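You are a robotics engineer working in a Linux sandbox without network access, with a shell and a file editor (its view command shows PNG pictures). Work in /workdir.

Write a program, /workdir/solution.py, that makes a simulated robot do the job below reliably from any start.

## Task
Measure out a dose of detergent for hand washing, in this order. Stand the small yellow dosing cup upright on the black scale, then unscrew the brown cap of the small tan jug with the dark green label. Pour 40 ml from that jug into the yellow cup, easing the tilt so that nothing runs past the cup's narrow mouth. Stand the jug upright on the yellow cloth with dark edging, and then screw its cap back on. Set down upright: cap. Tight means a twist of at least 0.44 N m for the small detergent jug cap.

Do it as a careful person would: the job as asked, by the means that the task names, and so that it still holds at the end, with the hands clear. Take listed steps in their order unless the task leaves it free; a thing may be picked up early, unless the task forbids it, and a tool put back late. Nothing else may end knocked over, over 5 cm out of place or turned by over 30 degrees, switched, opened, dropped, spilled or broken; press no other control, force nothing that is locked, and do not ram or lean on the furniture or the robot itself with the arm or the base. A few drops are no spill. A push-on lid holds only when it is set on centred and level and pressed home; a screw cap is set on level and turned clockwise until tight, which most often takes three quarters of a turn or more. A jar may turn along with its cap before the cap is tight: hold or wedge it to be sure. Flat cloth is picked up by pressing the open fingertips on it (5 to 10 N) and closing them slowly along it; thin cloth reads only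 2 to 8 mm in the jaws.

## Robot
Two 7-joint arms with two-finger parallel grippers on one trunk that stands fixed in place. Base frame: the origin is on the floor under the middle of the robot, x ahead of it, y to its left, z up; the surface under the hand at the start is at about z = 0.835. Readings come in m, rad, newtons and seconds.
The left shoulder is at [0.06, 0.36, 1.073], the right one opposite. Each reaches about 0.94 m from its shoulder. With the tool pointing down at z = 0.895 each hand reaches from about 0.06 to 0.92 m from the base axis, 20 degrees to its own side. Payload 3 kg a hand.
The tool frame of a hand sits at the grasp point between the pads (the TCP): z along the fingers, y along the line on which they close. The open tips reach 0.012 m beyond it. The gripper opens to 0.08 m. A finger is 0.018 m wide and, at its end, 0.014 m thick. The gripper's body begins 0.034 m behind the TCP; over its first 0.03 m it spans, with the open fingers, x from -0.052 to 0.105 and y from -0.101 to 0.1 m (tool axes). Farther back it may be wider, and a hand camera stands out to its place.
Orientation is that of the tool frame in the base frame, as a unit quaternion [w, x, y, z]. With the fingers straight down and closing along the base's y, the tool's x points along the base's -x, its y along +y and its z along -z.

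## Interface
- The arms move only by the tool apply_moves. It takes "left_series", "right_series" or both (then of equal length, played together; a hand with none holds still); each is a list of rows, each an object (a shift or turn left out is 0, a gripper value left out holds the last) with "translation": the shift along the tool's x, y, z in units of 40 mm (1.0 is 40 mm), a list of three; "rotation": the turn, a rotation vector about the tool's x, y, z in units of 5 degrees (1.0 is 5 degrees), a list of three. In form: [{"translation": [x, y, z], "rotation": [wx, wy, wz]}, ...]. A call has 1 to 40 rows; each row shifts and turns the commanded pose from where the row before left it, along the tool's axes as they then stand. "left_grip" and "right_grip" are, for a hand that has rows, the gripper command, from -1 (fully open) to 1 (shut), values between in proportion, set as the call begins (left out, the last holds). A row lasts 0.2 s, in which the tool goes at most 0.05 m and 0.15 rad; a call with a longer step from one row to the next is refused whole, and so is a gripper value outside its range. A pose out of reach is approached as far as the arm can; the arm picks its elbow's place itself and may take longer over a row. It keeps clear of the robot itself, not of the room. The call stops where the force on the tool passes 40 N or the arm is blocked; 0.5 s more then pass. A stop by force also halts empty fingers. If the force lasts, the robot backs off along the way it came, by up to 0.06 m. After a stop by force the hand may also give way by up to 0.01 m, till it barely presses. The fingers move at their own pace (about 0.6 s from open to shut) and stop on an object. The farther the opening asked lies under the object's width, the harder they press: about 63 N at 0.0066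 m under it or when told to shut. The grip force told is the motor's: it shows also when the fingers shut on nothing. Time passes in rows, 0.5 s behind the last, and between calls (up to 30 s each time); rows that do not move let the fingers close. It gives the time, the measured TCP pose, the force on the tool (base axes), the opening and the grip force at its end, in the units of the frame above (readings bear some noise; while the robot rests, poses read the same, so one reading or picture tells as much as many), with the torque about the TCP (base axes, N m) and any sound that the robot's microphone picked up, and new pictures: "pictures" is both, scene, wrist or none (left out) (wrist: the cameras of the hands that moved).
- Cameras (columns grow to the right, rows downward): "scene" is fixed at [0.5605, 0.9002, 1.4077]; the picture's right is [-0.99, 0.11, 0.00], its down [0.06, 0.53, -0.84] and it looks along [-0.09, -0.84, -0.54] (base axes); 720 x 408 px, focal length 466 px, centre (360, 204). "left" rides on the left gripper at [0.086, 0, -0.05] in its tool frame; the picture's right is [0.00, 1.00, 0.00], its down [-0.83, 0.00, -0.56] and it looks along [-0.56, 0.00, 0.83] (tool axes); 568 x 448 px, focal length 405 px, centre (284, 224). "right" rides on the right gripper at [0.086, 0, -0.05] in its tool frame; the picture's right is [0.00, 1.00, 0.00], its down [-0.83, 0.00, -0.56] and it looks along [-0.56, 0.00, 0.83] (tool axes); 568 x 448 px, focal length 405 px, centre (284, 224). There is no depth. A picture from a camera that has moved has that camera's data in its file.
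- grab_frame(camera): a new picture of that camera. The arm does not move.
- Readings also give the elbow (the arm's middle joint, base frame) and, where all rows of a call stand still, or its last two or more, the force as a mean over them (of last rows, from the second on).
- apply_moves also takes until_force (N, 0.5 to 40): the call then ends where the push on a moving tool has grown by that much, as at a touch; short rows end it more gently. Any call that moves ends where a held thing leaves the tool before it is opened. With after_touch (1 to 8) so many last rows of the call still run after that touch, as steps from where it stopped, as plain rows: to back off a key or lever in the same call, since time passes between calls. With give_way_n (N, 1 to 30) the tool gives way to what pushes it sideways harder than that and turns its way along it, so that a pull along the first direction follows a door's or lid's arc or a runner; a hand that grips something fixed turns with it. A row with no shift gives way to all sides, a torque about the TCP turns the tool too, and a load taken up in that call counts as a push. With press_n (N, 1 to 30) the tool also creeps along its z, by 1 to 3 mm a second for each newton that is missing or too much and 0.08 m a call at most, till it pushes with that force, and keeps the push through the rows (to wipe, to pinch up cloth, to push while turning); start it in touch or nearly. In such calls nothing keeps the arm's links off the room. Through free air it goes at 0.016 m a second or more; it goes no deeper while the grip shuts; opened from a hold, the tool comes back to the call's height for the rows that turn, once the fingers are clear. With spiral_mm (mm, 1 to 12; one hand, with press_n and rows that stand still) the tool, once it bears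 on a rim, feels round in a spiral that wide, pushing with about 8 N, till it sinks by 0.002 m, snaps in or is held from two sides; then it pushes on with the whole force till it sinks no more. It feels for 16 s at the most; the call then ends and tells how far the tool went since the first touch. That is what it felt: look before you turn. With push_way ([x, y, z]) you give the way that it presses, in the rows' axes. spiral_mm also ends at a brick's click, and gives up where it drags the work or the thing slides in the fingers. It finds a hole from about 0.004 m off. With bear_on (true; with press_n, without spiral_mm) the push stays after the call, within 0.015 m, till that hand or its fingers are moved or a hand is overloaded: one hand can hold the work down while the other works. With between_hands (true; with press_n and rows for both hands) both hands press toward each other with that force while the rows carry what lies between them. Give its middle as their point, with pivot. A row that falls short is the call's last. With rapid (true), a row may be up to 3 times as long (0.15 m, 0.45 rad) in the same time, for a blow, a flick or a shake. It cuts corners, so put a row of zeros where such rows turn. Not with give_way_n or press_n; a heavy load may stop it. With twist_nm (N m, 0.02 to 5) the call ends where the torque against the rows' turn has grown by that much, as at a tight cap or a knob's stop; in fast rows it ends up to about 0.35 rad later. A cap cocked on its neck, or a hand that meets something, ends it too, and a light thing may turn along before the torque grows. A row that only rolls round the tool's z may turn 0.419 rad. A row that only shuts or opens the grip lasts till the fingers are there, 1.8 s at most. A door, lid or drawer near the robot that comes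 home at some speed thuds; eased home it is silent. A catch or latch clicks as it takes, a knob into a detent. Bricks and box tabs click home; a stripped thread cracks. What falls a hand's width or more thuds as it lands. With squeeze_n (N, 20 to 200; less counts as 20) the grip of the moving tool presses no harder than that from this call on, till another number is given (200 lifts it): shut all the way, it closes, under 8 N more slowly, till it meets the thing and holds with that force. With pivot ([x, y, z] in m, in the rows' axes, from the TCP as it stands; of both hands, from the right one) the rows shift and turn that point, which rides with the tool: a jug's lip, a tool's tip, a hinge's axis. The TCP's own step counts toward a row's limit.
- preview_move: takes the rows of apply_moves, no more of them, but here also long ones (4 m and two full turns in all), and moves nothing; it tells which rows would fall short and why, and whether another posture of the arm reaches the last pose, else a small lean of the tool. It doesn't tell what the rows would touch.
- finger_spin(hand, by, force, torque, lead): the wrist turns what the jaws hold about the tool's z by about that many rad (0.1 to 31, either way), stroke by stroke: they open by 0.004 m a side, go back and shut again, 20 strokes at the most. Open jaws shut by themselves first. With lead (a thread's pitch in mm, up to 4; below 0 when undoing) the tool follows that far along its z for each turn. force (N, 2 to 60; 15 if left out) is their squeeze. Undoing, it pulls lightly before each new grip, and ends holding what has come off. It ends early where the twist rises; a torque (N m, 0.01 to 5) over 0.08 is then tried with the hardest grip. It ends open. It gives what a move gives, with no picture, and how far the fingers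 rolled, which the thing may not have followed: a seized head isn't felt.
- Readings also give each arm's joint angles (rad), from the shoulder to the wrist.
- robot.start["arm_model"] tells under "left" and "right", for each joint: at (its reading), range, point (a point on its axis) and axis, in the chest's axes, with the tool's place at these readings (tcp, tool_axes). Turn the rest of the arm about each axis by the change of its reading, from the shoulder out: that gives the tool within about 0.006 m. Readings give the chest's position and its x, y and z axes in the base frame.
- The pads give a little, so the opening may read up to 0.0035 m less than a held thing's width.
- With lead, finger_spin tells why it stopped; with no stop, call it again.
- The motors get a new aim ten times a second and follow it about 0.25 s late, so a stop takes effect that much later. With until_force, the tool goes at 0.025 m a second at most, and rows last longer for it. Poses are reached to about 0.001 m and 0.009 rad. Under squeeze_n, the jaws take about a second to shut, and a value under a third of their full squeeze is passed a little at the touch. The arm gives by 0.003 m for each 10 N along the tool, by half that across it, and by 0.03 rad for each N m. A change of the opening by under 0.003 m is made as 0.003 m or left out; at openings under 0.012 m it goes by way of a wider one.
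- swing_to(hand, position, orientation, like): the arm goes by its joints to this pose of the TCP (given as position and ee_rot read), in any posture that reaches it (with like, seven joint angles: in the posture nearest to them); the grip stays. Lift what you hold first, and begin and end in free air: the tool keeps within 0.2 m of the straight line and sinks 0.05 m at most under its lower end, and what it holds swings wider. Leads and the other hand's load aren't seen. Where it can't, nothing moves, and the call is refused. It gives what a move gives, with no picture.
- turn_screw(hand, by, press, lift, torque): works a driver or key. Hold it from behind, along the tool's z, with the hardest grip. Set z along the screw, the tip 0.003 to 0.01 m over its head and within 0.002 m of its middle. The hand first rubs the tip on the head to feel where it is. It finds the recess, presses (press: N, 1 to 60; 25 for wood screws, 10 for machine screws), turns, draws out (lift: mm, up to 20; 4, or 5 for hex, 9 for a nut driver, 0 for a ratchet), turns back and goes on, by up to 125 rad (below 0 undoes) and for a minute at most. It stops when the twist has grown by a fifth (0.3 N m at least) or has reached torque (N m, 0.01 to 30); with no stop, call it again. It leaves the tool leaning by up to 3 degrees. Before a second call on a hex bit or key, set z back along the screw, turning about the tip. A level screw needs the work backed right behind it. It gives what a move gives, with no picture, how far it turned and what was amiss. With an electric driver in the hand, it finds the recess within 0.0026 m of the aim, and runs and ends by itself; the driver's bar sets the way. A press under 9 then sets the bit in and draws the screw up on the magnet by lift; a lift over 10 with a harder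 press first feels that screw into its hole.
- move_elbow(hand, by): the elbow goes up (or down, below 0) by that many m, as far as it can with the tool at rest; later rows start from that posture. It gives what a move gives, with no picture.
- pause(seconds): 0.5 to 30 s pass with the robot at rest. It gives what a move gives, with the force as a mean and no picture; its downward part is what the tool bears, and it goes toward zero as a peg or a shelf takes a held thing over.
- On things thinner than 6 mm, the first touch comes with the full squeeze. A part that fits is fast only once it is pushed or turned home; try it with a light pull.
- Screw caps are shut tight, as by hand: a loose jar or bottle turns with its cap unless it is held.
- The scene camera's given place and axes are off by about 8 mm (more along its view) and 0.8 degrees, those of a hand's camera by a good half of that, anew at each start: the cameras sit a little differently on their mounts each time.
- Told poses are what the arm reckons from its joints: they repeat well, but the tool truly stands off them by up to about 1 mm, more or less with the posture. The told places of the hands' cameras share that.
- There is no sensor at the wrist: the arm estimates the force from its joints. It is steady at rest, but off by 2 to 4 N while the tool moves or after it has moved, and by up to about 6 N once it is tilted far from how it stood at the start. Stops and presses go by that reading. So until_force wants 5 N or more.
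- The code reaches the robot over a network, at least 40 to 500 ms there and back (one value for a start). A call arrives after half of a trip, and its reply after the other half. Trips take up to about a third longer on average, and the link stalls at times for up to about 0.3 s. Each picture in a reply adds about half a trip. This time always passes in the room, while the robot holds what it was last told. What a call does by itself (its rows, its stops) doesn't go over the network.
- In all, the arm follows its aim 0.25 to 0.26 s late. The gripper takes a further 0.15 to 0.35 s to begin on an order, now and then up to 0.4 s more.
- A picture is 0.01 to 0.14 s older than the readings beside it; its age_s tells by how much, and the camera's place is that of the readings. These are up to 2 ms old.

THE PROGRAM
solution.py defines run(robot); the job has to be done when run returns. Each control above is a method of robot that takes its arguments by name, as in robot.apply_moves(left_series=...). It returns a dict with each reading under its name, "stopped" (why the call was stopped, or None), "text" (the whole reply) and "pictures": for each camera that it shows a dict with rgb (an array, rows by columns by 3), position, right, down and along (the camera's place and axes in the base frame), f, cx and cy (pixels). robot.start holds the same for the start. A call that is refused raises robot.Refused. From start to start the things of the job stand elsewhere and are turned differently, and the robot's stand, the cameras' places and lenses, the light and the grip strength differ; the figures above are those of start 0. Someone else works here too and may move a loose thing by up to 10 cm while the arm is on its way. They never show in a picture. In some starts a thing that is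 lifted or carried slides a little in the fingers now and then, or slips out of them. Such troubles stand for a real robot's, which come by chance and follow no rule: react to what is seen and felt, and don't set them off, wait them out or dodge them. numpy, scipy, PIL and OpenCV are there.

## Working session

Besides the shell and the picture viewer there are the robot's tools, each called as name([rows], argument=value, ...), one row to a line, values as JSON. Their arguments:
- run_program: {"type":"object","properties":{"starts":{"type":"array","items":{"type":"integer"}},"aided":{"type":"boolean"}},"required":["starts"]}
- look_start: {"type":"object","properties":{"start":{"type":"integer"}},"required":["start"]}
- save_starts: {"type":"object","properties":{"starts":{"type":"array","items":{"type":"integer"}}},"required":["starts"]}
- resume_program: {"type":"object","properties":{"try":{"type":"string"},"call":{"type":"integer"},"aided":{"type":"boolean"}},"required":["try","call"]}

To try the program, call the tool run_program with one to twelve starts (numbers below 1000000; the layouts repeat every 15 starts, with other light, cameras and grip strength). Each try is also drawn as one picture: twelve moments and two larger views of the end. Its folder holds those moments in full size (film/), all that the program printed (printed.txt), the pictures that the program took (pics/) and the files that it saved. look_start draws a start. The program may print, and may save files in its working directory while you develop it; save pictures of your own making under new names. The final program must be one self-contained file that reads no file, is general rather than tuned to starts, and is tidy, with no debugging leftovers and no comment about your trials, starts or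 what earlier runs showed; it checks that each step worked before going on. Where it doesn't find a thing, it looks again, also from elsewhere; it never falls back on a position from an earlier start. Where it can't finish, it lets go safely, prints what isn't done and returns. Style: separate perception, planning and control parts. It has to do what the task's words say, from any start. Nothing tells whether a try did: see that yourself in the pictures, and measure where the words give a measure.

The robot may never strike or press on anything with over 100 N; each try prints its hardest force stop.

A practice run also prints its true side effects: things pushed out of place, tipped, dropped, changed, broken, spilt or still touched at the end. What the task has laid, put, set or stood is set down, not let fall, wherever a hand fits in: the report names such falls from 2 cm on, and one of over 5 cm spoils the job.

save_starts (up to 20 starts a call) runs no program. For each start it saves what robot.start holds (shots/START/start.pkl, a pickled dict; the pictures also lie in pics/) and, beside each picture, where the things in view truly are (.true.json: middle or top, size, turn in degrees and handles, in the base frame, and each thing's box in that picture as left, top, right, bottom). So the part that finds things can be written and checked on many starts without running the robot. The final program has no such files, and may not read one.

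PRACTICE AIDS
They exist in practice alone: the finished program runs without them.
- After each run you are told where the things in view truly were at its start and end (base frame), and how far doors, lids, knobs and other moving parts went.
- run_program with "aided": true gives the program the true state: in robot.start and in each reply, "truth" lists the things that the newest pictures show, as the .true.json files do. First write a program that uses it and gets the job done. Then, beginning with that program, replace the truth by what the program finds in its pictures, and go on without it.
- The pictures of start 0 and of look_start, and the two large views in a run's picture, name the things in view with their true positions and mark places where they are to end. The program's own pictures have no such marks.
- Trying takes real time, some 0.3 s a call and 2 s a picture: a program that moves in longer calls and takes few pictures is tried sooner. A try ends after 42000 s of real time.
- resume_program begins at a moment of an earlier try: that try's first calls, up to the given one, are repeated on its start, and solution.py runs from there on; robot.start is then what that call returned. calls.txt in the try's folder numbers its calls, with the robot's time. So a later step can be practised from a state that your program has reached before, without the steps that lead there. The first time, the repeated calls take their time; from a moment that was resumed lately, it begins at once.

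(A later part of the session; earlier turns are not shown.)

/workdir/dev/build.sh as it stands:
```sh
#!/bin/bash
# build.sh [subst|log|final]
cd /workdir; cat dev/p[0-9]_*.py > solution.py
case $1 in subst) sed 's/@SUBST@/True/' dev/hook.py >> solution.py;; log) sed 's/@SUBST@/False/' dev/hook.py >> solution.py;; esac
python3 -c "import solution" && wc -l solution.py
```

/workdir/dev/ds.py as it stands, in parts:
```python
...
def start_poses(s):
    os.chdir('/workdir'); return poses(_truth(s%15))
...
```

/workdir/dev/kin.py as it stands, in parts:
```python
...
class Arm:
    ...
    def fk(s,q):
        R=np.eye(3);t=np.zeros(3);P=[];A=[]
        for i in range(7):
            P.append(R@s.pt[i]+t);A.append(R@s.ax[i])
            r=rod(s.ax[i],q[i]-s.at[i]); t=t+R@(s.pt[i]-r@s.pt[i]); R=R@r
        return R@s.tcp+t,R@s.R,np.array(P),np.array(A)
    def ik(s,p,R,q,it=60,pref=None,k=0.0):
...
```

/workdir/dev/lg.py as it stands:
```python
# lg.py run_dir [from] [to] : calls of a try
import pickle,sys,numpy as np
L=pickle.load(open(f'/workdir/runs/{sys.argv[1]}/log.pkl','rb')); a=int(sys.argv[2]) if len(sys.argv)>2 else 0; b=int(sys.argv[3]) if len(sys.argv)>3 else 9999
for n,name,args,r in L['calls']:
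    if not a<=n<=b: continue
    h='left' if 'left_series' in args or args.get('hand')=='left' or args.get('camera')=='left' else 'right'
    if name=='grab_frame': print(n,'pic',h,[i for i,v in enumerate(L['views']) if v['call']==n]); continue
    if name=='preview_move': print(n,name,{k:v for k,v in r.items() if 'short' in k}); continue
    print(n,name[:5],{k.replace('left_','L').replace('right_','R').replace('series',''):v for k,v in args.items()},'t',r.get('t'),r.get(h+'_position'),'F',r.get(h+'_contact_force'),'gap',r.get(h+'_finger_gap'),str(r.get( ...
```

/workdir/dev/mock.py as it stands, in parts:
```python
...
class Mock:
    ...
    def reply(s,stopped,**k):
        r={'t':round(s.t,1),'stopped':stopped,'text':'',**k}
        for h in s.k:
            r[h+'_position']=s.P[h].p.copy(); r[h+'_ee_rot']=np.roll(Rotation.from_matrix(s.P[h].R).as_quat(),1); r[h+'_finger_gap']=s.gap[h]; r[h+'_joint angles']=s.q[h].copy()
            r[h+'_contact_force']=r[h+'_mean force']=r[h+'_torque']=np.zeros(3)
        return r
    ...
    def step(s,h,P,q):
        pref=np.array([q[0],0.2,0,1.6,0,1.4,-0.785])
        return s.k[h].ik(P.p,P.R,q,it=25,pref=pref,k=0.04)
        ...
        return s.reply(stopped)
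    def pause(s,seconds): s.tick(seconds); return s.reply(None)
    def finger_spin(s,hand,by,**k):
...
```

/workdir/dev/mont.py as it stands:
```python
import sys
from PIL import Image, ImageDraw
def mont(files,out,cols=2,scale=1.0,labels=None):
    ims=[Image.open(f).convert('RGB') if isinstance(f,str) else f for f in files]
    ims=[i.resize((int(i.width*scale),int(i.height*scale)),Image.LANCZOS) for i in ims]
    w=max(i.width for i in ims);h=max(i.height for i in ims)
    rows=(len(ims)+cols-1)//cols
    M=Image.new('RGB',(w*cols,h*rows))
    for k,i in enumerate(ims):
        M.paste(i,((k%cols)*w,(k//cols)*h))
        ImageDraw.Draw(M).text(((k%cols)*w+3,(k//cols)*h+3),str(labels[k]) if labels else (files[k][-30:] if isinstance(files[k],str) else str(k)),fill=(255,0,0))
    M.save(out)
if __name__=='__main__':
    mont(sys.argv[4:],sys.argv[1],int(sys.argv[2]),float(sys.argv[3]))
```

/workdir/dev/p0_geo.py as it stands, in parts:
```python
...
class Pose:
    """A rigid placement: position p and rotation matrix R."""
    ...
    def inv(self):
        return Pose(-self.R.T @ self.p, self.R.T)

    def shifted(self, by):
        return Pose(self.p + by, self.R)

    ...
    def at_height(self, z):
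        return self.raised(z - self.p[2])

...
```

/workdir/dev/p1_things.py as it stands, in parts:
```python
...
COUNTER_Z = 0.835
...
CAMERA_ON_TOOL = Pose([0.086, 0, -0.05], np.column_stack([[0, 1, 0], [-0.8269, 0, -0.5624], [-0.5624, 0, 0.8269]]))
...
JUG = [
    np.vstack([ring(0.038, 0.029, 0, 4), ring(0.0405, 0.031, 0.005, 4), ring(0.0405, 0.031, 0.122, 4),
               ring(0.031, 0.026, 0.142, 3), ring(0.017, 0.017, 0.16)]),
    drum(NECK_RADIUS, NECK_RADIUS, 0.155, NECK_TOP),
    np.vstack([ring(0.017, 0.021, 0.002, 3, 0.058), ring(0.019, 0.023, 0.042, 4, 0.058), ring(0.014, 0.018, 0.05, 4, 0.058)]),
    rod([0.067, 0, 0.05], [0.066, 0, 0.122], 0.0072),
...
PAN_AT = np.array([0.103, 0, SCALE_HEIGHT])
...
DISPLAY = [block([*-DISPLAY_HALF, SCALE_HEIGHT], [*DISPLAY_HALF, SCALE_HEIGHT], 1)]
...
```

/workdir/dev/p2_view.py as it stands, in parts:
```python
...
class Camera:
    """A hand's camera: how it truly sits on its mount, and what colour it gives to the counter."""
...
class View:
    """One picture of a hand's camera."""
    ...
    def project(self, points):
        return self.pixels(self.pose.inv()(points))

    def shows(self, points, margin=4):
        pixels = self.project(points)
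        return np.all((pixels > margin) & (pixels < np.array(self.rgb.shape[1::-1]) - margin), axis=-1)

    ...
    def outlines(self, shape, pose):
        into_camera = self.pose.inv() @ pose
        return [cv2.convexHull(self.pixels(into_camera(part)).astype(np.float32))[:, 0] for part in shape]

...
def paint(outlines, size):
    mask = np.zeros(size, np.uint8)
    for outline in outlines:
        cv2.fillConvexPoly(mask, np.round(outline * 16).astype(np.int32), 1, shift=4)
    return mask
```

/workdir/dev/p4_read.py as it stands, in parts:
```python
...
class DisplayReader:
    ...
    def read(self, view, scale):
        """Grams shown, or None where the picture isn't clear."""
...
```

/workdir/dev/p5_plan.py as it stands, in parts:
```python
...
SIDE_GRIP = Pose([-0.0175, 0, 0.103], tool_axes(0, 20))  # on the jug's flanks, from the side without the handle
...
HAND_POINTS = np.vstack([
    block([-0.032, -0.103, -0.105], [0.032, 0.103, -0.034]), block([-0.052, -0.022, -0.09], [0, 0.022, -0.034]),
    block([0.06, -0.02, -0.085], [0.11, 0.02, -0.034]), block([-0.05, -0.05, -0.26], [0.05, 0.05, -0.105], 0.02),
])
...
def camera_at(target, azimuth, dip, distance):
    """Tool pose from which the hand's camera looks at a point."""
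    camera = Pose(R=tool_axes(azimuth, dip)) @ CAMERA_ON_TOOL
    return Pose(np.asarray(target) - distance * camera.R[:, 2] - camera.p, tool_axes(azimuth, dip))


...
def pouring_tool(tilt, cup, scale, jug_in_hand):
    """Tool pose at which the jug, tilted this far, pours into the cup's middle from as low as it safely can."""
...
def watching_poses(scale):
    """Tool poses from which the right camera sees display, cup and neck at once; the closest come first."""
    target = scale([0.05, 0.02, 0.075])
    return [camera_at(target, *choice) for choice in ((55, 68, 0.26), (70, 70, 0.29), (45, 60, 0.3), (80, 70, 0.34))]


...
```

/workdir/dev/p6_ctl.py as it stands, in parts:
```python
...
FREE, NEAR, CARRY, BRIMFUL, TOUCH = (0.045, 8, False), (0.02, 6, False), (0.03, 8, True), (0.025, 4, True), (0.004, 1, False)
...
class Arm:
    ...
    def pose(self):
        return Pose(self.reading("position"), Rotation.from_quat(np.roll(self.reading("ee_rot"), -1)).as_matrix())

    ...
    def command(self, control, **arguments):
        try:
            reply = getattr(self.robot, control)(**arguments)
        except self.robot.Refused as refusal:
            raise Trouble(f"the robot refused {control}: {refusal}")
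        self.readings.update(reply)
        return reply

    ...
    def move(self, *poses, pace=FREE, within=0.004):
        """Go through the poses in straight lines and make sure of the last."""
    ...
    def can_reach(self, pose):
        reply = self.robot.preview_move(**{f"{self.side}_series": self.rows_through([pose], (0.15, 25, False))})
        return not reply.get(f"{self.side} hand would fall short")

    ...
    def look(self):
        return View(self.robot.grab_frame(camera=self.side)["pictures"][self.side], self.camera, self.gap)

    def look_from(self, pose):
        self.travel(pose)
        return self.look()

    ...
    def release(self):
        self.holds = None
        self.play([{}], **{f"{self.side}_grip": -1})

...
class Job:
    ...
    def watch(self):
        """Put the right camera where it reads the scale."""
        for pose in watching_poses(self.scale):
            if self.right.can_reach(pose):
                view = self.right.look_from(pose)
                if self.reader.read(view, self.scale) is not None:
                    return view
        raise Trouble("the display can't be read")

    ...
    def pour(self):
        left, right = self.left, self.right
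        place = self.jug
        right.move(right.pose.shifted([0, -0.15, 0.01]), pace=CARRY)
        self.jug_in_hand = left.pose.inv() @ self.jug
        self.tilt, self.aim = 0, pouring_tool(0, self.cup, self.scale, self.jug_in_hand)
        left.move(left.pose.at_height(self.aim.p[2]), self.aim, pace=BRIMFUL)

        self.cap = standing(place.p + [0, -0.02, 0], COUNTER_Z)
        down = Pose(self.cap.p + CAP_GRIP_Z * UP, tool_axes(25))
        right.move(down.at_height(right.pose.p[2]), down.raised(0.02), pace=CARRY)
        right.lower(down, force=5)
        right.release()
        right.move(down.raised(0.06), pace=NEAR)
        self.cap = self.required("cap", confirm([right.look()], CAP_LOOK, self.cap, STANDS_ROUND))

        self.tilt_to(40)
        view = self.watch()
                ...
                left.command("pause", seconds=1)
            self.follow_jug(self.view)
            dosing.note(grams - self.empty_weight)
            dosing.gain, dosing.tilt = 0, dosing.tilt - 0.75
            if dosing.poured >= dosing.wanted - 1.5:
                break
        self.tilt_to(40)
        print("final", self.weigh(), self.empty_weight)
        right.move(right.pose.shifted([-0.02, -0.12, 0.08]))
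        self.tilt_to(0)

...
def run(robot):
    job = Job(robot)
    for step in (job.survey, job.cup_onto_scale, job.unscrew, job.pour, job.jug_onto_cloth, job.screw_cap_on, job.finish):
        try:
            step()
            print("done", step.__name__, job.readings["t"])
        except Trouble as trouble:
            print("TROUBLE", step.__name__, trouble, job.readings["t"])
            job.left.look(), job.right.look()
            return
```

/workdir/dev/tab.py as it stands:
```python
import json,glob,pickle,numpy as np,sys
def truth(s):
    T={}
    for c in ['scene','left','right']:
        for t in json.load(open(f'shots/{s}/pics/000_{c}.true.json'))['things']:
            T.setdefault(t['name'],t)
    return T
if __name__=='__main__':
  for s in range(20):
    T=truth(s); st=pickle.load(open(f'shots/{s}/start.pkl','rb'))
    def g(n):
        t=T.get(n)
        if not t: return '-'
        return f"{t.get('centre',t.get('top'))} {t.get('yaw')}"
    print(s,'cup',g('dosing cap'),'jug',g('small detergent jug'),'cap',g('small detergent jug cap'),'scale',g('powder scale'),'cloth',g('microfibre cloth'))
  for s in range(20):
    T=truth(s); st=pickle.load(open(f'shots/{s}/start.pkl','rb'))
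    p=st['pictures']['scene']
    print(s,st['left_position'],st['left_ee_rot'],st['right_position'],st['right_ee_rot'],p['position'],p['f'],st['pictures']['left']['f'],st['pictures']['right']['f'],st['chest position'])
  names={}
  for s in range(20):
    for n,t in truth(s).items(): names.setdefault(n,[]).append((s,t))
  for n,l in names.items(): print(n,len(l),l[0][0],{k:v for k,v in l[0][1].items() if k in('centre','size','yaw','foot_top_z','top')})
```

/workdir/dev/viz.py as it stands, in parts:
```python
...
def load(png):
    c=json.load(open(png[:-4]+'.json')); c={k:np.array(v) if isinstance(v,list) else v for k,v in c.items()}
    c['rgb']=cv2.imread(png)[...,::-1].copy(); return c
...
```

```bash
cd /workdir; python3 dev/lg.py 013_start4 66 80; python3 - <<'EOF'
import pickle
for r in('013_start4','013_start13'):
    L=pickle.load(open(f'/workdir/runs/{r}/log.pkl','rb'))
    for n,name,a,rep in L['calls']:
        if name=='preview_move': print(r,n,rep)
L=pickle.load(open(f'/workdir/runs/013_start13/log.pkl','rb')); print(L['calls'][70])
EOF
tail -12 runs/013_start13/calls.txt | cut -c1-400; python3 dev/mont.py view/a.png 3 1 runs/013_start13/pics/0[6-9]*.png runs/013_start4/pics/0[7-9]*right.png; ls runs/013_start13/pics/0[6-9]*.png
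```

```text
66 apply {'R': 1, 'Rgrip': -1} t 136.0 [0.4273, 0.1803, 0.8695] F [-0.4, -0.9, -1.1] gap 0.0799  
67 apply {'R': 3} t 137.2 [0.4265, 0.1791, 0.9272] F [-1.2, -1.4, -0.9] gap 0.0799  
68 pic right [18]
69 apply {'L': 14} t 140.7 [0.4772, 0.4991, 0.9827] F [1.6, -0.1, -5.1] gap 0.061  
70 preview_move {'right hand would fall short': 'row 1, 2 (row 1: the arm would meet the other arm; short by 0.053 m and 0.14 rad; no clear posture reaches the last pose from here)'}
71 preview_move {'right hand would fall short': 'row 1, 2 (row 1: the arm would meet the other arm; short by 0.032 m and 0.122 rad; no clear posture reaches the last pose from here)'}
72 preview_move {'right hand would fall short': 'row 1, 2 (row 1: the arm would meet the other arm; short by 0.065 m and 0.175 rad; no clear posture reaches the last pose from here; it does with the tool turned by [0.489, -0.035, 0.192] rad about the base axes)'}
73 preview_move {'right hand would fall short': 'row 3 (row 3: the arm would meet the other arm; short by 0.056 m and 0.279 rad; no clear posture reaches the last pose from here; it does with the tool turned by [0.419, 0.279, 0.122] rad about the base axes)'}
74 pic left [19]
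75 pic right [20]
013_start4 70 {'stopped': None, 'right hand would fall short': 'row 1, 2 (row 1: the arm would meet the other arm; short by 0.053 m and 0.14 rad; no clear posture reaches the last pose from here)'}
013_start4 71 {'stopped': None, 'right hand would fall short': 'row 1, 2 (row 1: the arm would meet the other arm; short by 0.032 m and 0.122 rad; no clear posture reaches the last pose from here)'}
013_start4 72 {'stopped': None, 'right hand would fall short': 'row 1, 2 (row 1: the arm would meet the other arm; short by 0.065 m and 0.175 rad; no clear posture reaches the last pose from here; it does with the tool turned by [0.489, -0.035, 0.192] rad about the base axes)'}
013_start4 73 {'stopped': None, 'right hand would fall short': 'row 3 (row 3: the arm would meet the other arm; short by 0.056 m and 0.279 rad; no clear posture reaches the last pose from here; it does with the tool turned by [0.419, 0.279, 0.122] rad about the base axes)'}
013_start13 70 {'stopped': None, 'every row is in reach': ''}
(71, 'apply_moves', {'right_series': 12}, {'stopped': None, 't': 145.8, 'left_position': [0.5302, 0.4573, 0.9856], 'left_ee_rot': [0.03, 0.63, 0.639, -0.44], 'left_contact_force': [-0.9, -0.7, -5.7], 'left_torque': [0.02, 0.1, 0.01], 'left_finger_gap': 0.0607, 'left_gripper_force': 68.1, 'left_joint angles': [0.239, 0.506, -0.721, 1.77, 0.583, 1.906, -2.208], 'left_elbow': [0.274, 0.3639, 1.3188], 'right_position': [0.4286, 0.3153, 1.1153], 'right_ee_rot': [0.16, -0.441, 0.879, 0.083], 'right_contact_force': [0.7, 0.2, 0.1], 'right_torque': [-0.16, 0.19, -0.19], 'right_finger_gap': 0.08, 'right_gripper_force': 0.2, 'right_joint angles': [0.515, 0.63, 0.791, 1.347, -0.593, 1.007, 0.435], 'right_elbow': [0.234, -0.1941, 1.2939], 'right hand out of reach, approached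 as far as the arm can': 'row 10 (row 10: the arm would meet the other arm; short by 0.01 m and 0.035 rad)', "right joints allow a turn about the tool's z of": [0.0, -4.189], 'chest position': [-0.0001, 0.0003, 1.0729], 'chest axes': [[1.0, 0.0001, -0.0001], [-0.0001, 1.0, -0.0001], [0.0001, 0.0001, 1.0]]})
62 125.2 s apply_moves
63 130.3 s apply_moves
64 134.5 s apply_moves
65 136.4 s apply_moves
66 137.8 s apply_moves
67 139.0 s apply_moves
68 139.0 s grab_frame
69 142.5 s apply_moves
70 142.5 s preview_move
71 145.8 s apply_moves
72 145.9 s grab_frame
73 146.0 s grab_frame
runs/013_start13/pics/064_right.png
runs/013_start13/pics/067_right.png
runs/013_start13/pics/077_right.png
runs/013_start13/pics/086_right.png
runs/013_start13/pics/091_left.png
runs/013_start13/pics/092_right.png
```

View /workdir/view/a.png

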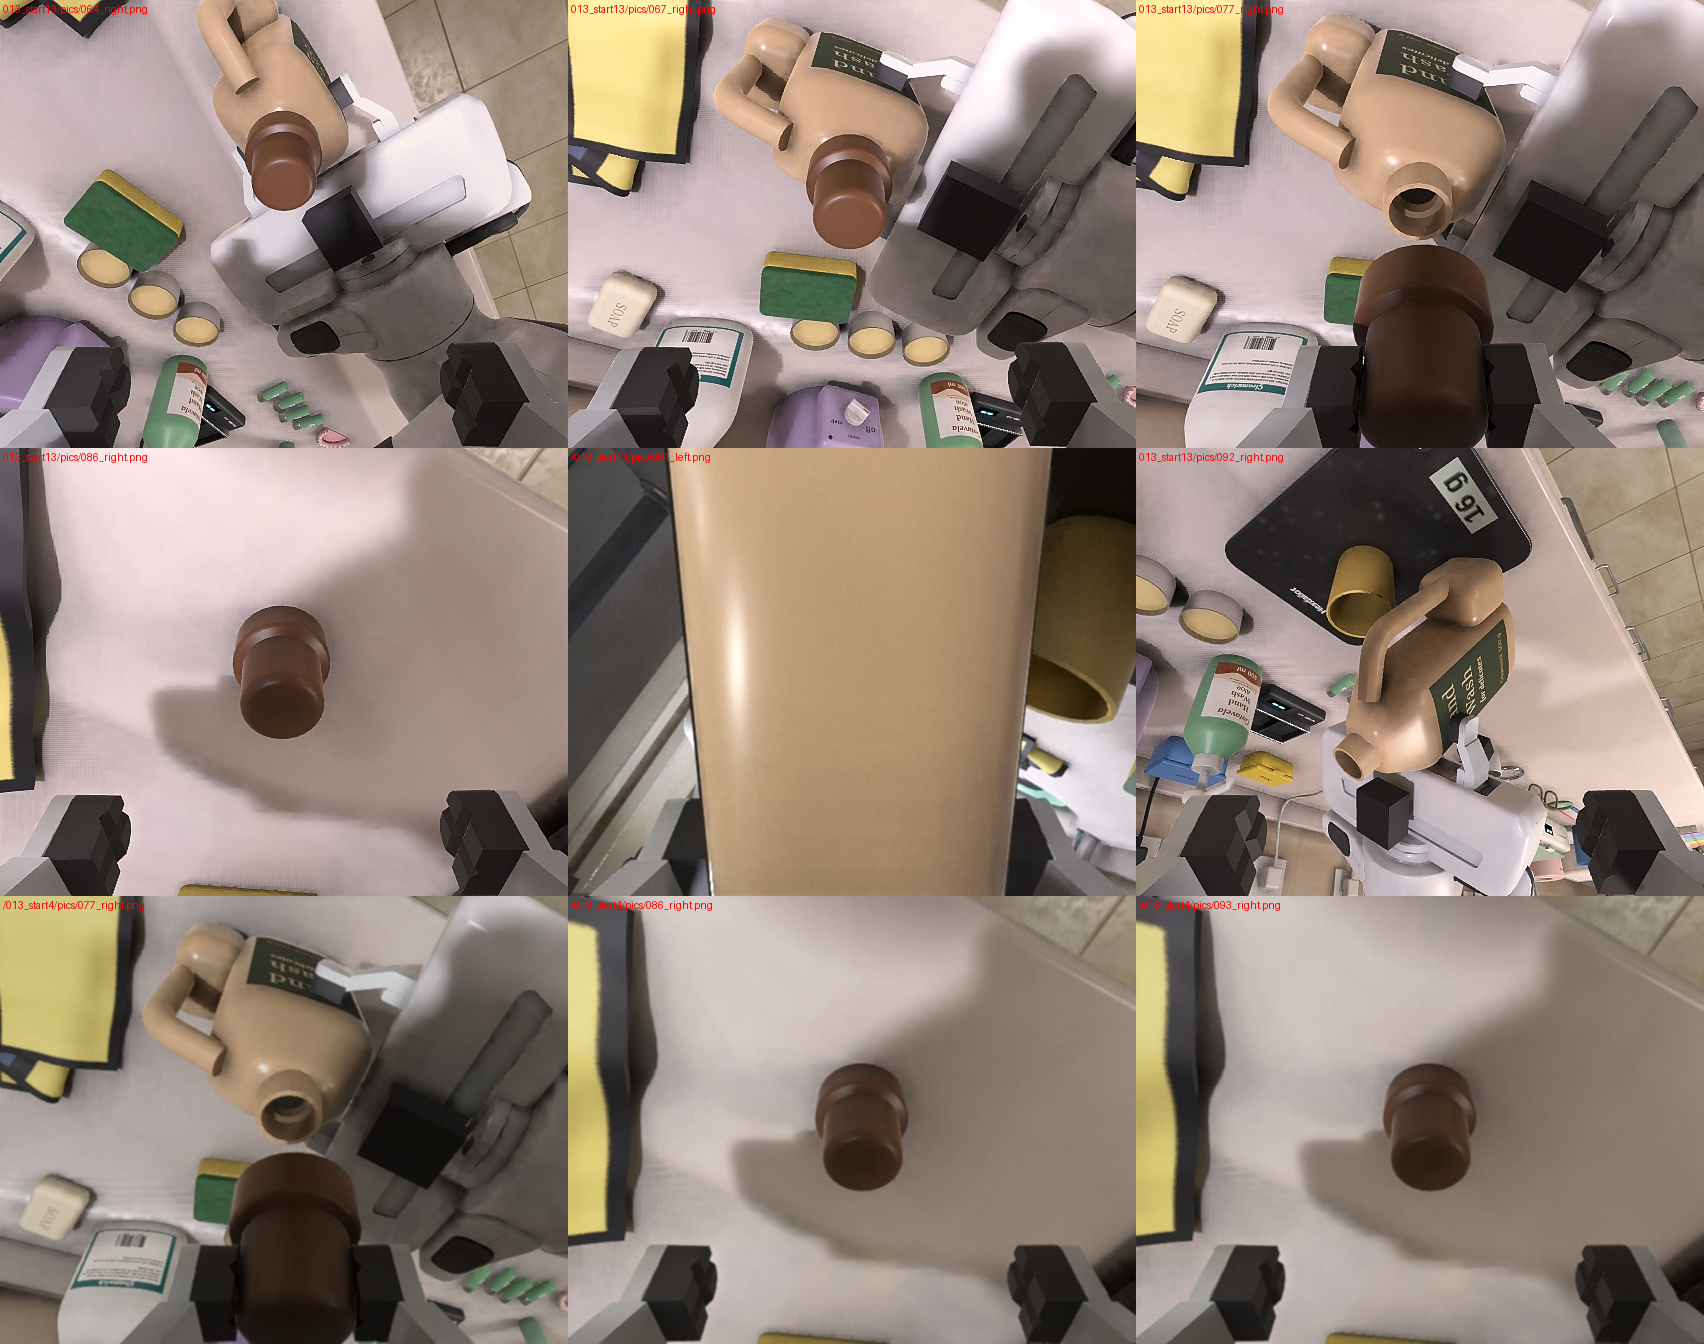

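```bash
cd /workdir/dev; cat > w1.py <<'EOF'
import kin as K
exec(open('/workdir/dev/ds.py').read())
A={h:K.Arm(h) for h in('left','right')}
def skel(h,q):
    x,X,P,_=A[h].fk(q); T=Pose(x,X)
    seg=[(P[0],P[2],.07),(P[2],P[3],.07),(P[3],P[4],.065),(P[4],P[6],.06),(P[6],T([0,0,-.1]),.055),(T([0,-.07,-.065]),T([0,.07,-.065]),.04),(T([0,0,-.06]),T([.09,0,-.055]),.025),(T([0,-.04,0]),T([0,.04,0]),.02)]
    return np.vstack([np.c_[np.linspace(a,b,12),np.full(12,r)] for a,b,r in seg])
def clear(ql,qr):
    a,b=skel('left',ql),skel('right',qr); d=np.linalg.norm(a[:,None,:3]-b[None,:,:3],axis=2)-a[:,None,3]-b[None,:,3]; i,j=np.unravel_index(d.argmin(),d.shape); return round(d.min(),3),i//12,j//12
def go(h,P,q,n=6):
    for _ in range(n): q,e=A[h].ik(P.p,P.R,q,it=25,pref=np.array([q[0],0.2,0,1.6,0,1.4,-0.785]),k=0.0)
    return q,e
if __name__=='__main__':
  for r in('013_start13','013_start4'):
    L=pickle.load(open(f'/workdir/runs/{r}/log.pkl','rb')); rep=[c[3] for c in L['calls'] if 'left_joint angles' in c[3]][-1]
    ql,qr=np.array(rep['left_joint angles']),np.array(rep['right_joint angles']); print(r,clear(ql,qr),rep['left_elbow'])
    o=start_poses(int(r.split('start')[1]))
    for P in watching_poses(o['scale']):
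        q,e=go('right',P,qr); print('  ',P.p.round(2),round(e,3),clear(ql,q))
    cup=Pose(o['scale'](PAN_AT)); q=ql
    for t in(40,55,70,80,90,100):
        T=pouring_tool(t,cup,o['scale'],SIDE_GRIP.inv()); q,e=go('left',T,q); P=A['left'].fk(q)[2]
        print('  tilt',t,T.p.round(3),round(e,3),q.round(2),'elbow',P[3].round(2),'wrist',P[4].round(2))
EOF
python3 w1.py
```

```text
013_start13 (np.float64(0.025), np.int64(2), np.int64(5)) [0.274, 0.3639, 1.3188]
   [0.43 0.32 1.04] 0.0 (np.float64(0.071), np.int64(2), np.int64(3))
   [0.45 0.29 1.06] 0.0 (np.float64(0.088), np.int64(2), np.int64(3))
   [0.37 0.3  1.04] 0.0 (np.float64(0.09), np.int64(2), np.int64(3))
   [0.46 0.24 1.09] 0.0 (np.float64(0.119), np.int64(2), np.int64(5))
  tilt 40 [0.53  0.451 0.984] 0.0 [ 0.25  0.5  -0.72  1.78  0.58  1.9  -2.2 ] elbow [0.27 0.36 1.32] wrist [0.59 0.55 1.18]
  tilt 55 [0.527 0.455 0.976] 0.0 [ 0.31  0.54 -0.74  1.74  0.47  1.9  -2.03] elbow [0.28 0.35 1.31] wrist [0.61 0.52 1.18]
  tilt 70 [0.526 0.456 0.963] 0.0 [ 0.37  0.62 -0.76  1.69  0.38  1.92 -1.86] elbow [0.3  0.33 1.3 ] wrist [0.63 0.49 1.16]
  tilt 80 [0.527 0.455 0.969] 0.0 [ 0.4   0.66 -0.78  1.64  0.32  1.98 -1.75] elbow [0.3  0.32 1.29] wrist [0.64 0.47 1.16]
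  tilt 90 [0.529 0.452 0.972] 0.0 [ 0.43  0.72 -0.79  1.57  0.26  2.05 -1.65] elbow [0.31 0.31 1.27] wrist [0.66 0.45 1.15]
  tilt 100 [0.532 0.449 0.97 ] 0.0 [ 0.44  0.8  -0.79  1.5   0.22  2.11 -1.55] elbow [0.33 0.3  1.25] wrist [0.68 0.43 1.14]
013_start4 (np.float64(0.13), np.int64(1), np.int64(2)) [0.295, 0.304, 1.2929]
   [0.38 0.37 1.04] 0.0 (np.float64(-0.016), np.int64(1), np.int64(2))
   [0.4  0.34 1.06] 0.0 (np.float64(-0.002), np.int64(1), np.int64(2))
   [0.32 0.35 1.04] 0.0 (np.float64(-0.013), np.int64(0), np.int64(2))
   [0.41 0.29 1.09] 0.0 (np.float64(0.019), np.int64(2), np.int64(3))
  tilt 40 [0.48  0.501 0.984] 0.0 [ 0.54  0.73 -1.22  1.85  0.67  2.04 -2.52] elbow [0.3  0.31 1.29] wrist [0.56 0.58 1.18]
  tilt 55 [0.477 0.505 0.976] 0.0 [ 0.61  0.8  -1.26  1.84  0.59  2.01 -2.38] elbow [0.31 0.28 1.27] wrist [0.58 0.55 1.17]
  tilt 70 [0.476 0.506 0.963] 0.0 [ 0.66  0.9  -1.27  1.81  0.53  2.   -2.24] elbow [0.32 0.26 1.25] wrist [0.6  0.52 1.15]
  tilt 80 [0.477 0.505 0.969] 0.0 [ 0.7   0.96 -1.29  1.78  0.47  2.02 -2.14] elbow [0.32 0.25 1.24] wrist [0.61 0.49 1.15]
  tilt 90 [0.479 0.502 0.972] 0.0 [ 0.72  1.02 -1.3   1.73  0.42  2.05 -2.05] elbow [0.32 0.23 1.22] wrist [0.63 0.47 1.14]
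  tilt 100 [0.482 0.499 0.97 ] 0.0 [ 0.73  1.09 -1.3   1.69  0.37  2.09 -1.97] elbow [0.33 0.22 1.2 ] wrist [0.64 0.45 1.12]
```

```bash
cd /workdir/dev; cat > w2.py <<'EOF'
from w1 import *
import w1
L=pickle.load(open(f'/workdir/runs/013_start4/log.pkl','rb')); rep=[c[3] for c in L['calls'] if 'left_joint angles' in c[3]][-1]
ql0,qr=np.array(rep['left_joint angles']),np.array(rep['right_joint angles'])
cases=[]
for sx,sy in((.48,.45),(.48,.5),(.58,.4),(.58,.5),(.48,.4)):
    sc=Pose([sx-.085,sy,COUNTER_Z]); cup=Pose(sc(PAN_AT)); ts=[pouring_tool(t,cup,sc,SIDE_GRIP.inv()) for t in(40,60,80,95)]
    qs=[];q=ql0
    for T in ts: q,_=go('left',T,q); qs.append(q)
    cases.append((sc,cup,ts,qs))
out=[]
for az,dip,d,tz in product((30,45,60,75,90),(45,55,65,75),(.28,.33,.38),(.06,)):
    c=[];es=[];vis=[];occ=[]
    for sc,cup,ts,qs in cases:
        P=camera_at(sc([0.05,0.02,tz]),az,dip,d); q,e=go('right',P,qr,3); es.append(e); c.append(min(clear(ql,q)[0] for ql in qs))
    C=P@CAMERA_ON_TOOL; v=View(dict(rgb=np.zeros((448,568,3),np.uint8),f=405,cx=284,cy=224,position=C.p,right=C.R[:,0],down=C.R[:,1],along=C.R[:,2]),Camera(),0.08)
    dp=v.project(sc(DISPLAY[0])); ok=v.shows(sc(DISPLAY[0]),25).all()
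    m=paint([cv2.convexHull(dp.astype(np.float32))[:,0]],(448,568)); area=m.sum()
    hid=[int((paint(v.outlines(JUG,T@SIDE_GRIP.inv()),(448,568))*m).sum()) for T in ts]
    neck=v.shows((ts[2]@SIDE_GRIP.inv())(JUG[1])).all()
    if ok and max(es)<2e-3: out.append((round(min(c),3),az,dip,d,int(area),hid,bool(neck),(P.p-sc.p).round(2).tolist(),round(P(HAND_POINTS)[:,2].min()-COUNTER_Z,2)))
for o in sorted(out,reverse=True)[:40]: print(o)
EOF
python3 w2.py | sed 's/np.float64//g'
```

```text
((0.058), 90, 45, 0.38, 643, [0, 0, 0, 0], True, [0.05, -0.26, 0.16], (0.1))
((0.038), 90, 45, 0.33, 913, [0, 0, 0, 0], True, [0.05, -0.21, 0.15], (0.09))
((0.025), 75, 45, 0.38, 700, [0, 0, 0, 0], True, [-0.02, -0.25, 0.16], (0.1))
((0.023), 90, 45, 0.28, 1362, [0, 0, 0, 0], True, [0.05, -0.16, 0.14], (0.08))
((0.02), 75, 45, 0.33, 1008, [0, 0, 0, 0], True, [-0.01, -0.2, 0.15], (0.09))
((0.02), 75, 45, 0.28, 1565, [0, 0, 0, 0], True, [0.0, -0.15, 0.14], (0.08))
((0.001), 90, 55, 0.38, 915, [0, 0, 0, 0], True, [0.05, -0.24, 0.2], (0.17))
((-0.003), 60, 45, 0.38, 778, [0, 0, 0, 0], True, [-0.09, -0.22, 0.16], (0.1))
((-0.003), 60, 45, 0.33, 1116, [0, 0, 0, 0], True, [-0.06, -0.18, 0.15], (0.09))
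((-0.008), 60, 45, 0.28, 1742, [0, 0, 0, 0], True, [-0.04, -0.13, 0.14], (0.08))
((-0.018), 90, 55, 0.33, 1255, [0, 0, 0, 0], True, [0.05, -0.19, 0.19], (0.15))
((-0.026), 90, 55, 0.28, 1834, [0, 0, 0, 0], True, [0.05, -0.14, 0.17], (0.13))
((-0.035), 75, 55, 0.28, 2094, [0, 0, 0, 0], True, [0.01, -0.14, 0.17], (0.13))
((-0.038), 75, 55, 0.33, 1418, [0, 0, 0, 0], True, [-0.0, -0.18, 0.19], (0.15))
((-0.04), 75, 55, 0.38, 1009, [0, 0, 0, 0], True, [-0.02, -0.23, 0.2], (0.17))
((-0.046), 45, 45, 0.28, 1932, [0, 0, 0, 0], True, [-0.08, -0.11, 0.14], (0.08))
((-0.048), 45, 45, 0.33, 1197, [0, 0, 0, 0], True, [-0.11, -0.14, 0.15], (0.09))
((-0.052), 45, 45, 0.38, 821, [0, 0, 0, 0], True, [-0.15, -0.18, 0.16], (0.1))
((-0.053), 90, 65, 0.38, 1149, [0, 0, 0, 0], True, [0.05, -0.21, 0.25], (0.23))
((-0.054), 60, 55, 0.33, 1558, [0, 0, 0, 0], True, [-0.05, -0.16, 0.19], (0.15))
((-0.055), 60, 55, 0.28, 2330, [0, 0, 0, 0], True, [-0.03, -0.12, 0.17], (0.13))
((-0.061), 60, 55, 0.38, 1096, [0, 0, 0, 0], True, [-0.08, -0.2, 0.2], (0.17))
((-0.074), 90, 65, 0.33, 1542, [0, 0, 0, 0], True, [0.05, -0.16, 0.22], (0.2))
((-0.089), 45, 55, 0.28, 2508, [0, 0, 0, 0], True, [-0.07, -0.1, 0.17], (0.13))
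((-0.093), 30, 45, 0.28, 2004, [0, 0, 0, 0], True, [-0.1, -0.07, 0.14], (0.08))
((-0.096), 75, 65, 0.38, 1247, [0, 0, 0, 0], True, [-0.01, -0.2, 0.25], (0.23))
((-0.096), 45, 55, 0.33, 1637, [0, 0, 0, 0], True, [-0.1, -0.13, 0.19], (0.15))
((-0.097), 75, 65, 0.33, 1709, [0, 0, 0, 0], True, [0.0, -0.16, 0.22], (0.2))
((-0.098), 75, 65, 0.28, 2468, [0, 0, 0, 0], True, [0.01, -0.12, 0.19], (0.18))
((-0.1), 30, 45, 0.33, 1250, [0, 0, 0, 0], True, [-0.15, -0.09, 0.15], (0.09))
((-0.102), 30, 45, 0.38, 847, [0, 0, 0, 0], True, [-0.19, -0.12, 0.16], (0.1))
((-0.105), 45, 55, 0.38, 1147, [0, 0, 0, 0], True, [-0.13, -0.16, 0.2], (0.17))
((-0.109), 60, 65, 0.28, 2675, [0, 0, 0, 0], True, [-0.02, -0.1, 0.19], (0.18))
((-0.111), 75, 75, 0.38, 1409, [0, 0, 0, 0], True, [0.0, -0.17, 0.28], (0.29))
((-0.121), 30, 65, 0.38, 1441, [0, 0, 0, 0], True, [-0.15, -0.09, 0.25], (0.23))
((-0.122), 60, 65, 0.38, 1311, [0, 0, 0, 0], True, [-0.06, -0.18, 0.25], (0.23))
((-0.122), 30, 55, 0.38, 1205, [0, 0, 0, 0], True, [-0.17, -0.11, 0.2], (0.17))
((-0.123), 60, 75, 0.38, 1501, [0, 0, 0, 0], True, [-0.05, -0.15, 0.28], (0.29))
((-0.123), 45, 65, 0.38, 1412, [0, 0, 0, 0], True, [-0.11, -0.14, 0.25], (0.23))
((-0.123), 45, 65, 0.28, 2893, [0, 0, 0, 0], True, [-0.05, -0.08, 0.19], (0.18))
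```

```bash
cd /workdir/dev; cat > w3.py <<'EOF'
from w1 import *
def up(h,P,q):
    for _ in range(8):
        q,e=A[h].ik(P.p,P.R,q,it=25,pref=np.r_[q[0],q[1],0,q[3:]],k=0.3)
    return q,e
L=pickle.load(open(f'/workdir/runs/013_start4/log.pkl','rb')); rep=[c[3] for c in L['calls'] if 'left_joint angles' in c[3]][-1]
ql0,qr=np.array(rep['left_joint angles']),np.array(rep['right_joint angles'])
cases=[]
for sx,sy in((.48,.45),(.48,.5),(.58,.4),(.58,.5),(.48,.4)):
    sc=Pose([sx-.085,sy,COUNTER_Z]); cup=Pose(sc(PAN_AT)); ts=[pouring_tool(t,cup,sc,SIDE_GRIP.inv()) for t in(0,40,60,80,95)]
    qs=[];q=ql0
    for T in ts:
        q,e=up('left',T,q); qs.append(q)
        if sy==.45 or sx==.58 and sy==.4: print(sx,sy,round(e,3),q.round(2),A['left'].fk(q)[2][3].round(2))
    cases.append((sc,cup,ts[1:],qs[1:]))
out=[]
for az,dip,d,tz in product((45,60,75,90),(45,55,65,75),(.28,.33,.38),(.06,)):
    c=[];es=[];vis=[];occ=[]
    for sc,cup,ts,qs in cases:
        P=camera_at(sc([0.05,0.02,tz]),az,dip,d); q,e=up('right',P,qr); es.append(e); c.append(min(clear(ql,q)[0] for ql in qs))
    C=P@CAMERA_ON_TOOL; v=View(dict(rgb=np.zeros((448,568,3),np.uint8),f=405,cx=284,cy=224,position=C.p,right=C.R[:,0],down=C.R[:,1],along=C.R[:,2]),Camera(),0.08)
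    dp=v.project(sc(DISPLAY[0])); ok=v.shows(sc(DISPLAY[0]),25).all()
    m=paint([cv2.convexHull(dp.astype(np.float32))[:,0]],(448,568)); area=m.sum()
    if ok and max(es)<2e-3: out.append((round(min(c),3),az,dip,d,int(area),(P.p-sc.p).round(2).tolist(),round(P(HAND_POINTS)[:,2].min()-COUNTER_Z,2),q.round(1).tolist()))
for o in sorted(out,reverse=True)[:30]: print(o)
EOF
python3 w3.py | sed 's/np.float64//g'
```

```text
0.48 0.45 0.0 [-0.57  0.35 -0.    1.89  0.66  1.95 -2.61] [0.22 0.46 1.34]
0.48 0.45 0.0 [-0.48  0.32 -0.    1.9   0.31  1.78 -2.11] [0.22 0.44 1.35]
0.48 0.45 0.0 [-0.4   0.35 -0.    1.88  0.13  1.78 -1.83] [0.23 0.43 1.34]
0.48 0.45 0.0 [-0.33  0.41 -0.    1.81 -0.02  1.86 -1.55] [0.25 0.42 1.33]
0.48 0.45 0.0 [-0.27  0.47 -0.    1.74 -0.11  1.96 -1.35] [0.27 0.42 1.32]
0.58 0.4 0.0 [-0.43  0.53 -0.    1.63  0.8   1.94 -2.45] [0.27 0.46 1.3 ]
0.58 0.4 0.0 [-0.34  0.53 -0.    1.59  0.42  1.85 -1.97] [0.28 0.44 1.3 ]
0.58 0.4 0.0 [-0.28  0.59 -0.    1.51  0.24  1.89 -1.71] [0.29 0.43 1.29]
0.58 0.4 0.0 [-0.22  0.67 -0.    1.38  0.08  2.02 -1.45] [0.32 0.42 1.27]
0.58 0.4 0.0 [-0.16  0.77 -0.    1.24 -0.02  2.17 -1.26] [0.34 0.41 1.24]
((0.215), 90, 45, 0.38, 643, [0.05, -0.26, 0.16], (0.1), [-0.4, 0.7, 1.3, 2.3, -0.4, 0.1, -0.6])
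((0.179), 90, 45, 0.33, 913, [0.05, -0.21, 0.15], (0.09), [-0.1, 0.7, 1.1, 2.1, -0.2, 0.1, -0.7])
((0.165), 90, 55, 0.38, 915, [0.05, -0.24, 0.2], (0.17), [0.9, 0.2, 0.0, 2.1, 0.8, 0.5, -1.3])
((0.156), 75, 45, 0.38, 700, [-0.02, -0.25, 0.16], (0.1), [0.7, 0.3, 0.1, 2.2, -1.5, -0.4, 1.1])
((0.148), 75, 45, 0.33, 1008, [-0.01, -0.2, 0.15], (0.09), [0.3, 0.4, 0.6, 2.2, -0.9, -0.2, 0.4])
((0.142), 90, 45, 0.28, 1362, [0.05, -0.16, 0.14], (0.08), [0.1, 0.7, 0.9, 2.0, 0.1, 0.1, -0.9])
((0.131), 90, 55, 0.33, 1255, [0.05, -0.19, 0.19], (0.15), [0.9, 0.3, 0.0, 1.9, 0.8, 0.5, -1.2])
((0.125), 75, 45, 0.28, 1565, [0.0, -0.15, 0.14], (0.08), [0.4, 0.5, 0.6, 2.1, -0.6, -0.1, 0.1])
((0.122), 75, 55, 0.38, 1009, [-0.02, -0.23, 0.2], (0.17), [1.1, 0.1, 0.0, 2.3, 0.6, 0.2, -0.8])
((0.113), 90, 65, 0.38, 1149, [0.05, -0.21, 0.25], (0.23), [0.9, 0.2, 0.0, 1.9, 0.4, 0.7, -0.9])
((0.102), 75, 55, 0.33, 1418, [-0.0, -0.18, 0.19], (0.15), [1.1, 0.2, 0.0, 2.1, 0.6, 0.2, -0.7])
((0.1), 60, 45, 0.28, 1742, [-0.04, -0.13, 0.14], (0.08), [1.4, 0.4, -0.2, 2.1, 0.0, -0.2, 0.1])
((0.096), 90, 55, 0.28, 1834, [0.05, -0.14, 0.17], (0.13), [1.0, 0.4, 0.0, 1.8, 0.7, 0.5, -1.1])
((0.083), 60, 45, 0.33, 1116, [-0.06, -0.18, 0.15], (0.09), [1.4, 0.3, -0.2, 2.3, 0.4, -0.2, -0.2])
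((0.082), 90, 65, 0.33, 1542, [0.05, -0.16, 0.22], (0.2), [1.0, 0.3, 0.0, 1.8, 0.4, 0.7, -0.9])
((0.08), 75, 55, 0.28, 2094, [0.01, -0.14, 0.17], (0.13), [1.0, 0.4, 0.1, 2.0, 0.5, 0.2, -0.6])
((0.074), 60, 45, 0.38, 778, [-0.09, -0.22, 0.16], (0.1), [1.3, 0.2, -0.0, 2.5, 0.6, -0.3, -0.4])
((0.072), 75, 65, 0.38, 1247, [-0.01, -0.2, 0.25], (0.23), [1.0, 0.1, 0.0, 2.0, 0.2, 0.6, -0.4])
((0.068), 45, 45, 0.28, 1932, [-0.08, -0.11, 0.14], (0.08), [1.6, 0.5, -0.5, 2.0, -1.1, 0.1, 1.5])
((0.063), 60, 55, 0.33, 1558, [-0.05, -0.16, 0.19], (0.15), [1.1, 0.2, 0.0, 2.2, -0.3, 0.2, 0.3])
((0.056), 60, 55, 0.38, 1096, [-0.08, -0.2, 0.2], (0.17), [1.1, 0.1, 0.0, 2.3, -0.3, 0.1, 0.3])
((0.055), 60, 55, 0.28, 2330, [-0.03, -0.12, 0.17], (0.13), [1.1, 0.4, 0.0, 2.0, -0.2, 0.2, 0.3])
((0.053), 75, 65, 0.33, 1709, [0.0, -0.16, 0.22], (0.2), [1.0, 0.3, 0.0, 1.9, 0.2, 0.6, -0.4])
((0.037), 45, 45, 0.33, 1197, [-0.11, -0.14, 0.15], (0.09), [1.2, 0.3, -0.0, 2.1, -1.4, 0.3, 1.7])
((0.034), 75, 65, 0.28, 2468, [0.01, -0.12, 0.19], (0.18), [1.1, 0.4, 0.0, 1.8, 0.2, 0.6, -0.4])
((0.028), 45, 55, 0.33, 1637, [-0.1, -0.13, 0.19], (0.15), [1.2, 0.3, -0.0, 2.0, -0.7, 0.4, 1.0])
((0.027), 45, 55, 0.28, 2508, [-0.07, -0.1, 0.17], (0.13), [1.2, 0.4, -0.0, 1.9, -0.7, 0.4, 1.0])
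((0.024), 75, 75, 0.38, 1409, [0.0, -0.17, 0.28], (0.29), [1.0, 0.3, 0.0, 1.7, 0.1, 0.9, -0.3])
((0.022), 60, 65, 0.38, 1311, [-0.06, -0.18, 0.25], (0.23), [1.1, 0.1, 0.0, 2.1, -0.1, 0.5, 0.1])
((0.017), 60, 65, 0.33, 1832, [-0.04, -0.14, 0.22], (0.2), [1.1, 0.2, 0.0, 1.9, -0.1, 0.5, 0.1])
```

```bash
cd /workdir/dev; python3 - <<'EOF'
p='/workdir/dev/p5_plan.py'; s=open(p).read()
s=s.replace("((55, 68, 0.26), (70, 70, 0.29), (45, 60, 0.3), (80, 70, 0.34))","((85, 62, 0.32), (90, 55, 0.34), (75, 66, 0.35))")
open(p,'w').write(s)
p='/workdir/dev/p6_ctl.py'; s=open(p).read()
s=s.replace('''            if self.right.can_reach(pose):
                view = self.right.look_from(pose)
                if self.reader.read(view, self.scale) is not None:
                    return view
''','''            try:
                self.right.move(self.right.pose.at_height(pose.p[2]), pose)
            except Trouble:
                continue
            view = self.right.look()
            if self.reader.read(view, self.scale) is not None:
                return view
''')
s=s.replace('''self.aim, pace=BRIMFUL)

''','''self.aim, pace=BRIMFUL)
        left.command("move_elbow", hand="left", by=0.15)

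''')
s=s.replace('''        right.move(right.pose.shifted([-0.02, -0.12, 0.08]))''','''        right.move(right.pose.shifted([-0.02, -0.12, 0.03]))''')
s=s.replace('''        try:
            step()
            print("done", step.__name__, job.readings["t"])
''','''        try:
            try:
                step()
            except Trouble as trouble:
                if step.__name__ != "cup_onto_scale":
                    raise
                print("AGAIN", trouble)
                job.left.release()
                step()
            print("done", step.__name__, job.readings["t"])
''')
open(p,'w').write(s)
p='/workdir/dev/mock.py'; s=open(p).read()
s=s.replace("    def pause(s","    def move_elbow(s,**k): return s.reply(None)\n    def pause(s")
open(p,'w').write(s)
EOF
python3 mock.py 0 2 | cut -c1-200; ./build.sh subst
```

```text
== start 0
   end t 307 calls 136 ml 39.2 capon True margins {'left': np.float64(0.4), 'right': np.float64(0.26)} hands 0.05 jug-cloth [-0.01   0.016  0.01 ]
== start 2
   end t 303 calls 136 ml 39.2 capon True margins {'left': np.float64(0.2), 'right': np.float64(0.34)} hands 0.046 jug-cloth [-0.01   0.016  0.01 ]
1228 solution.py
```

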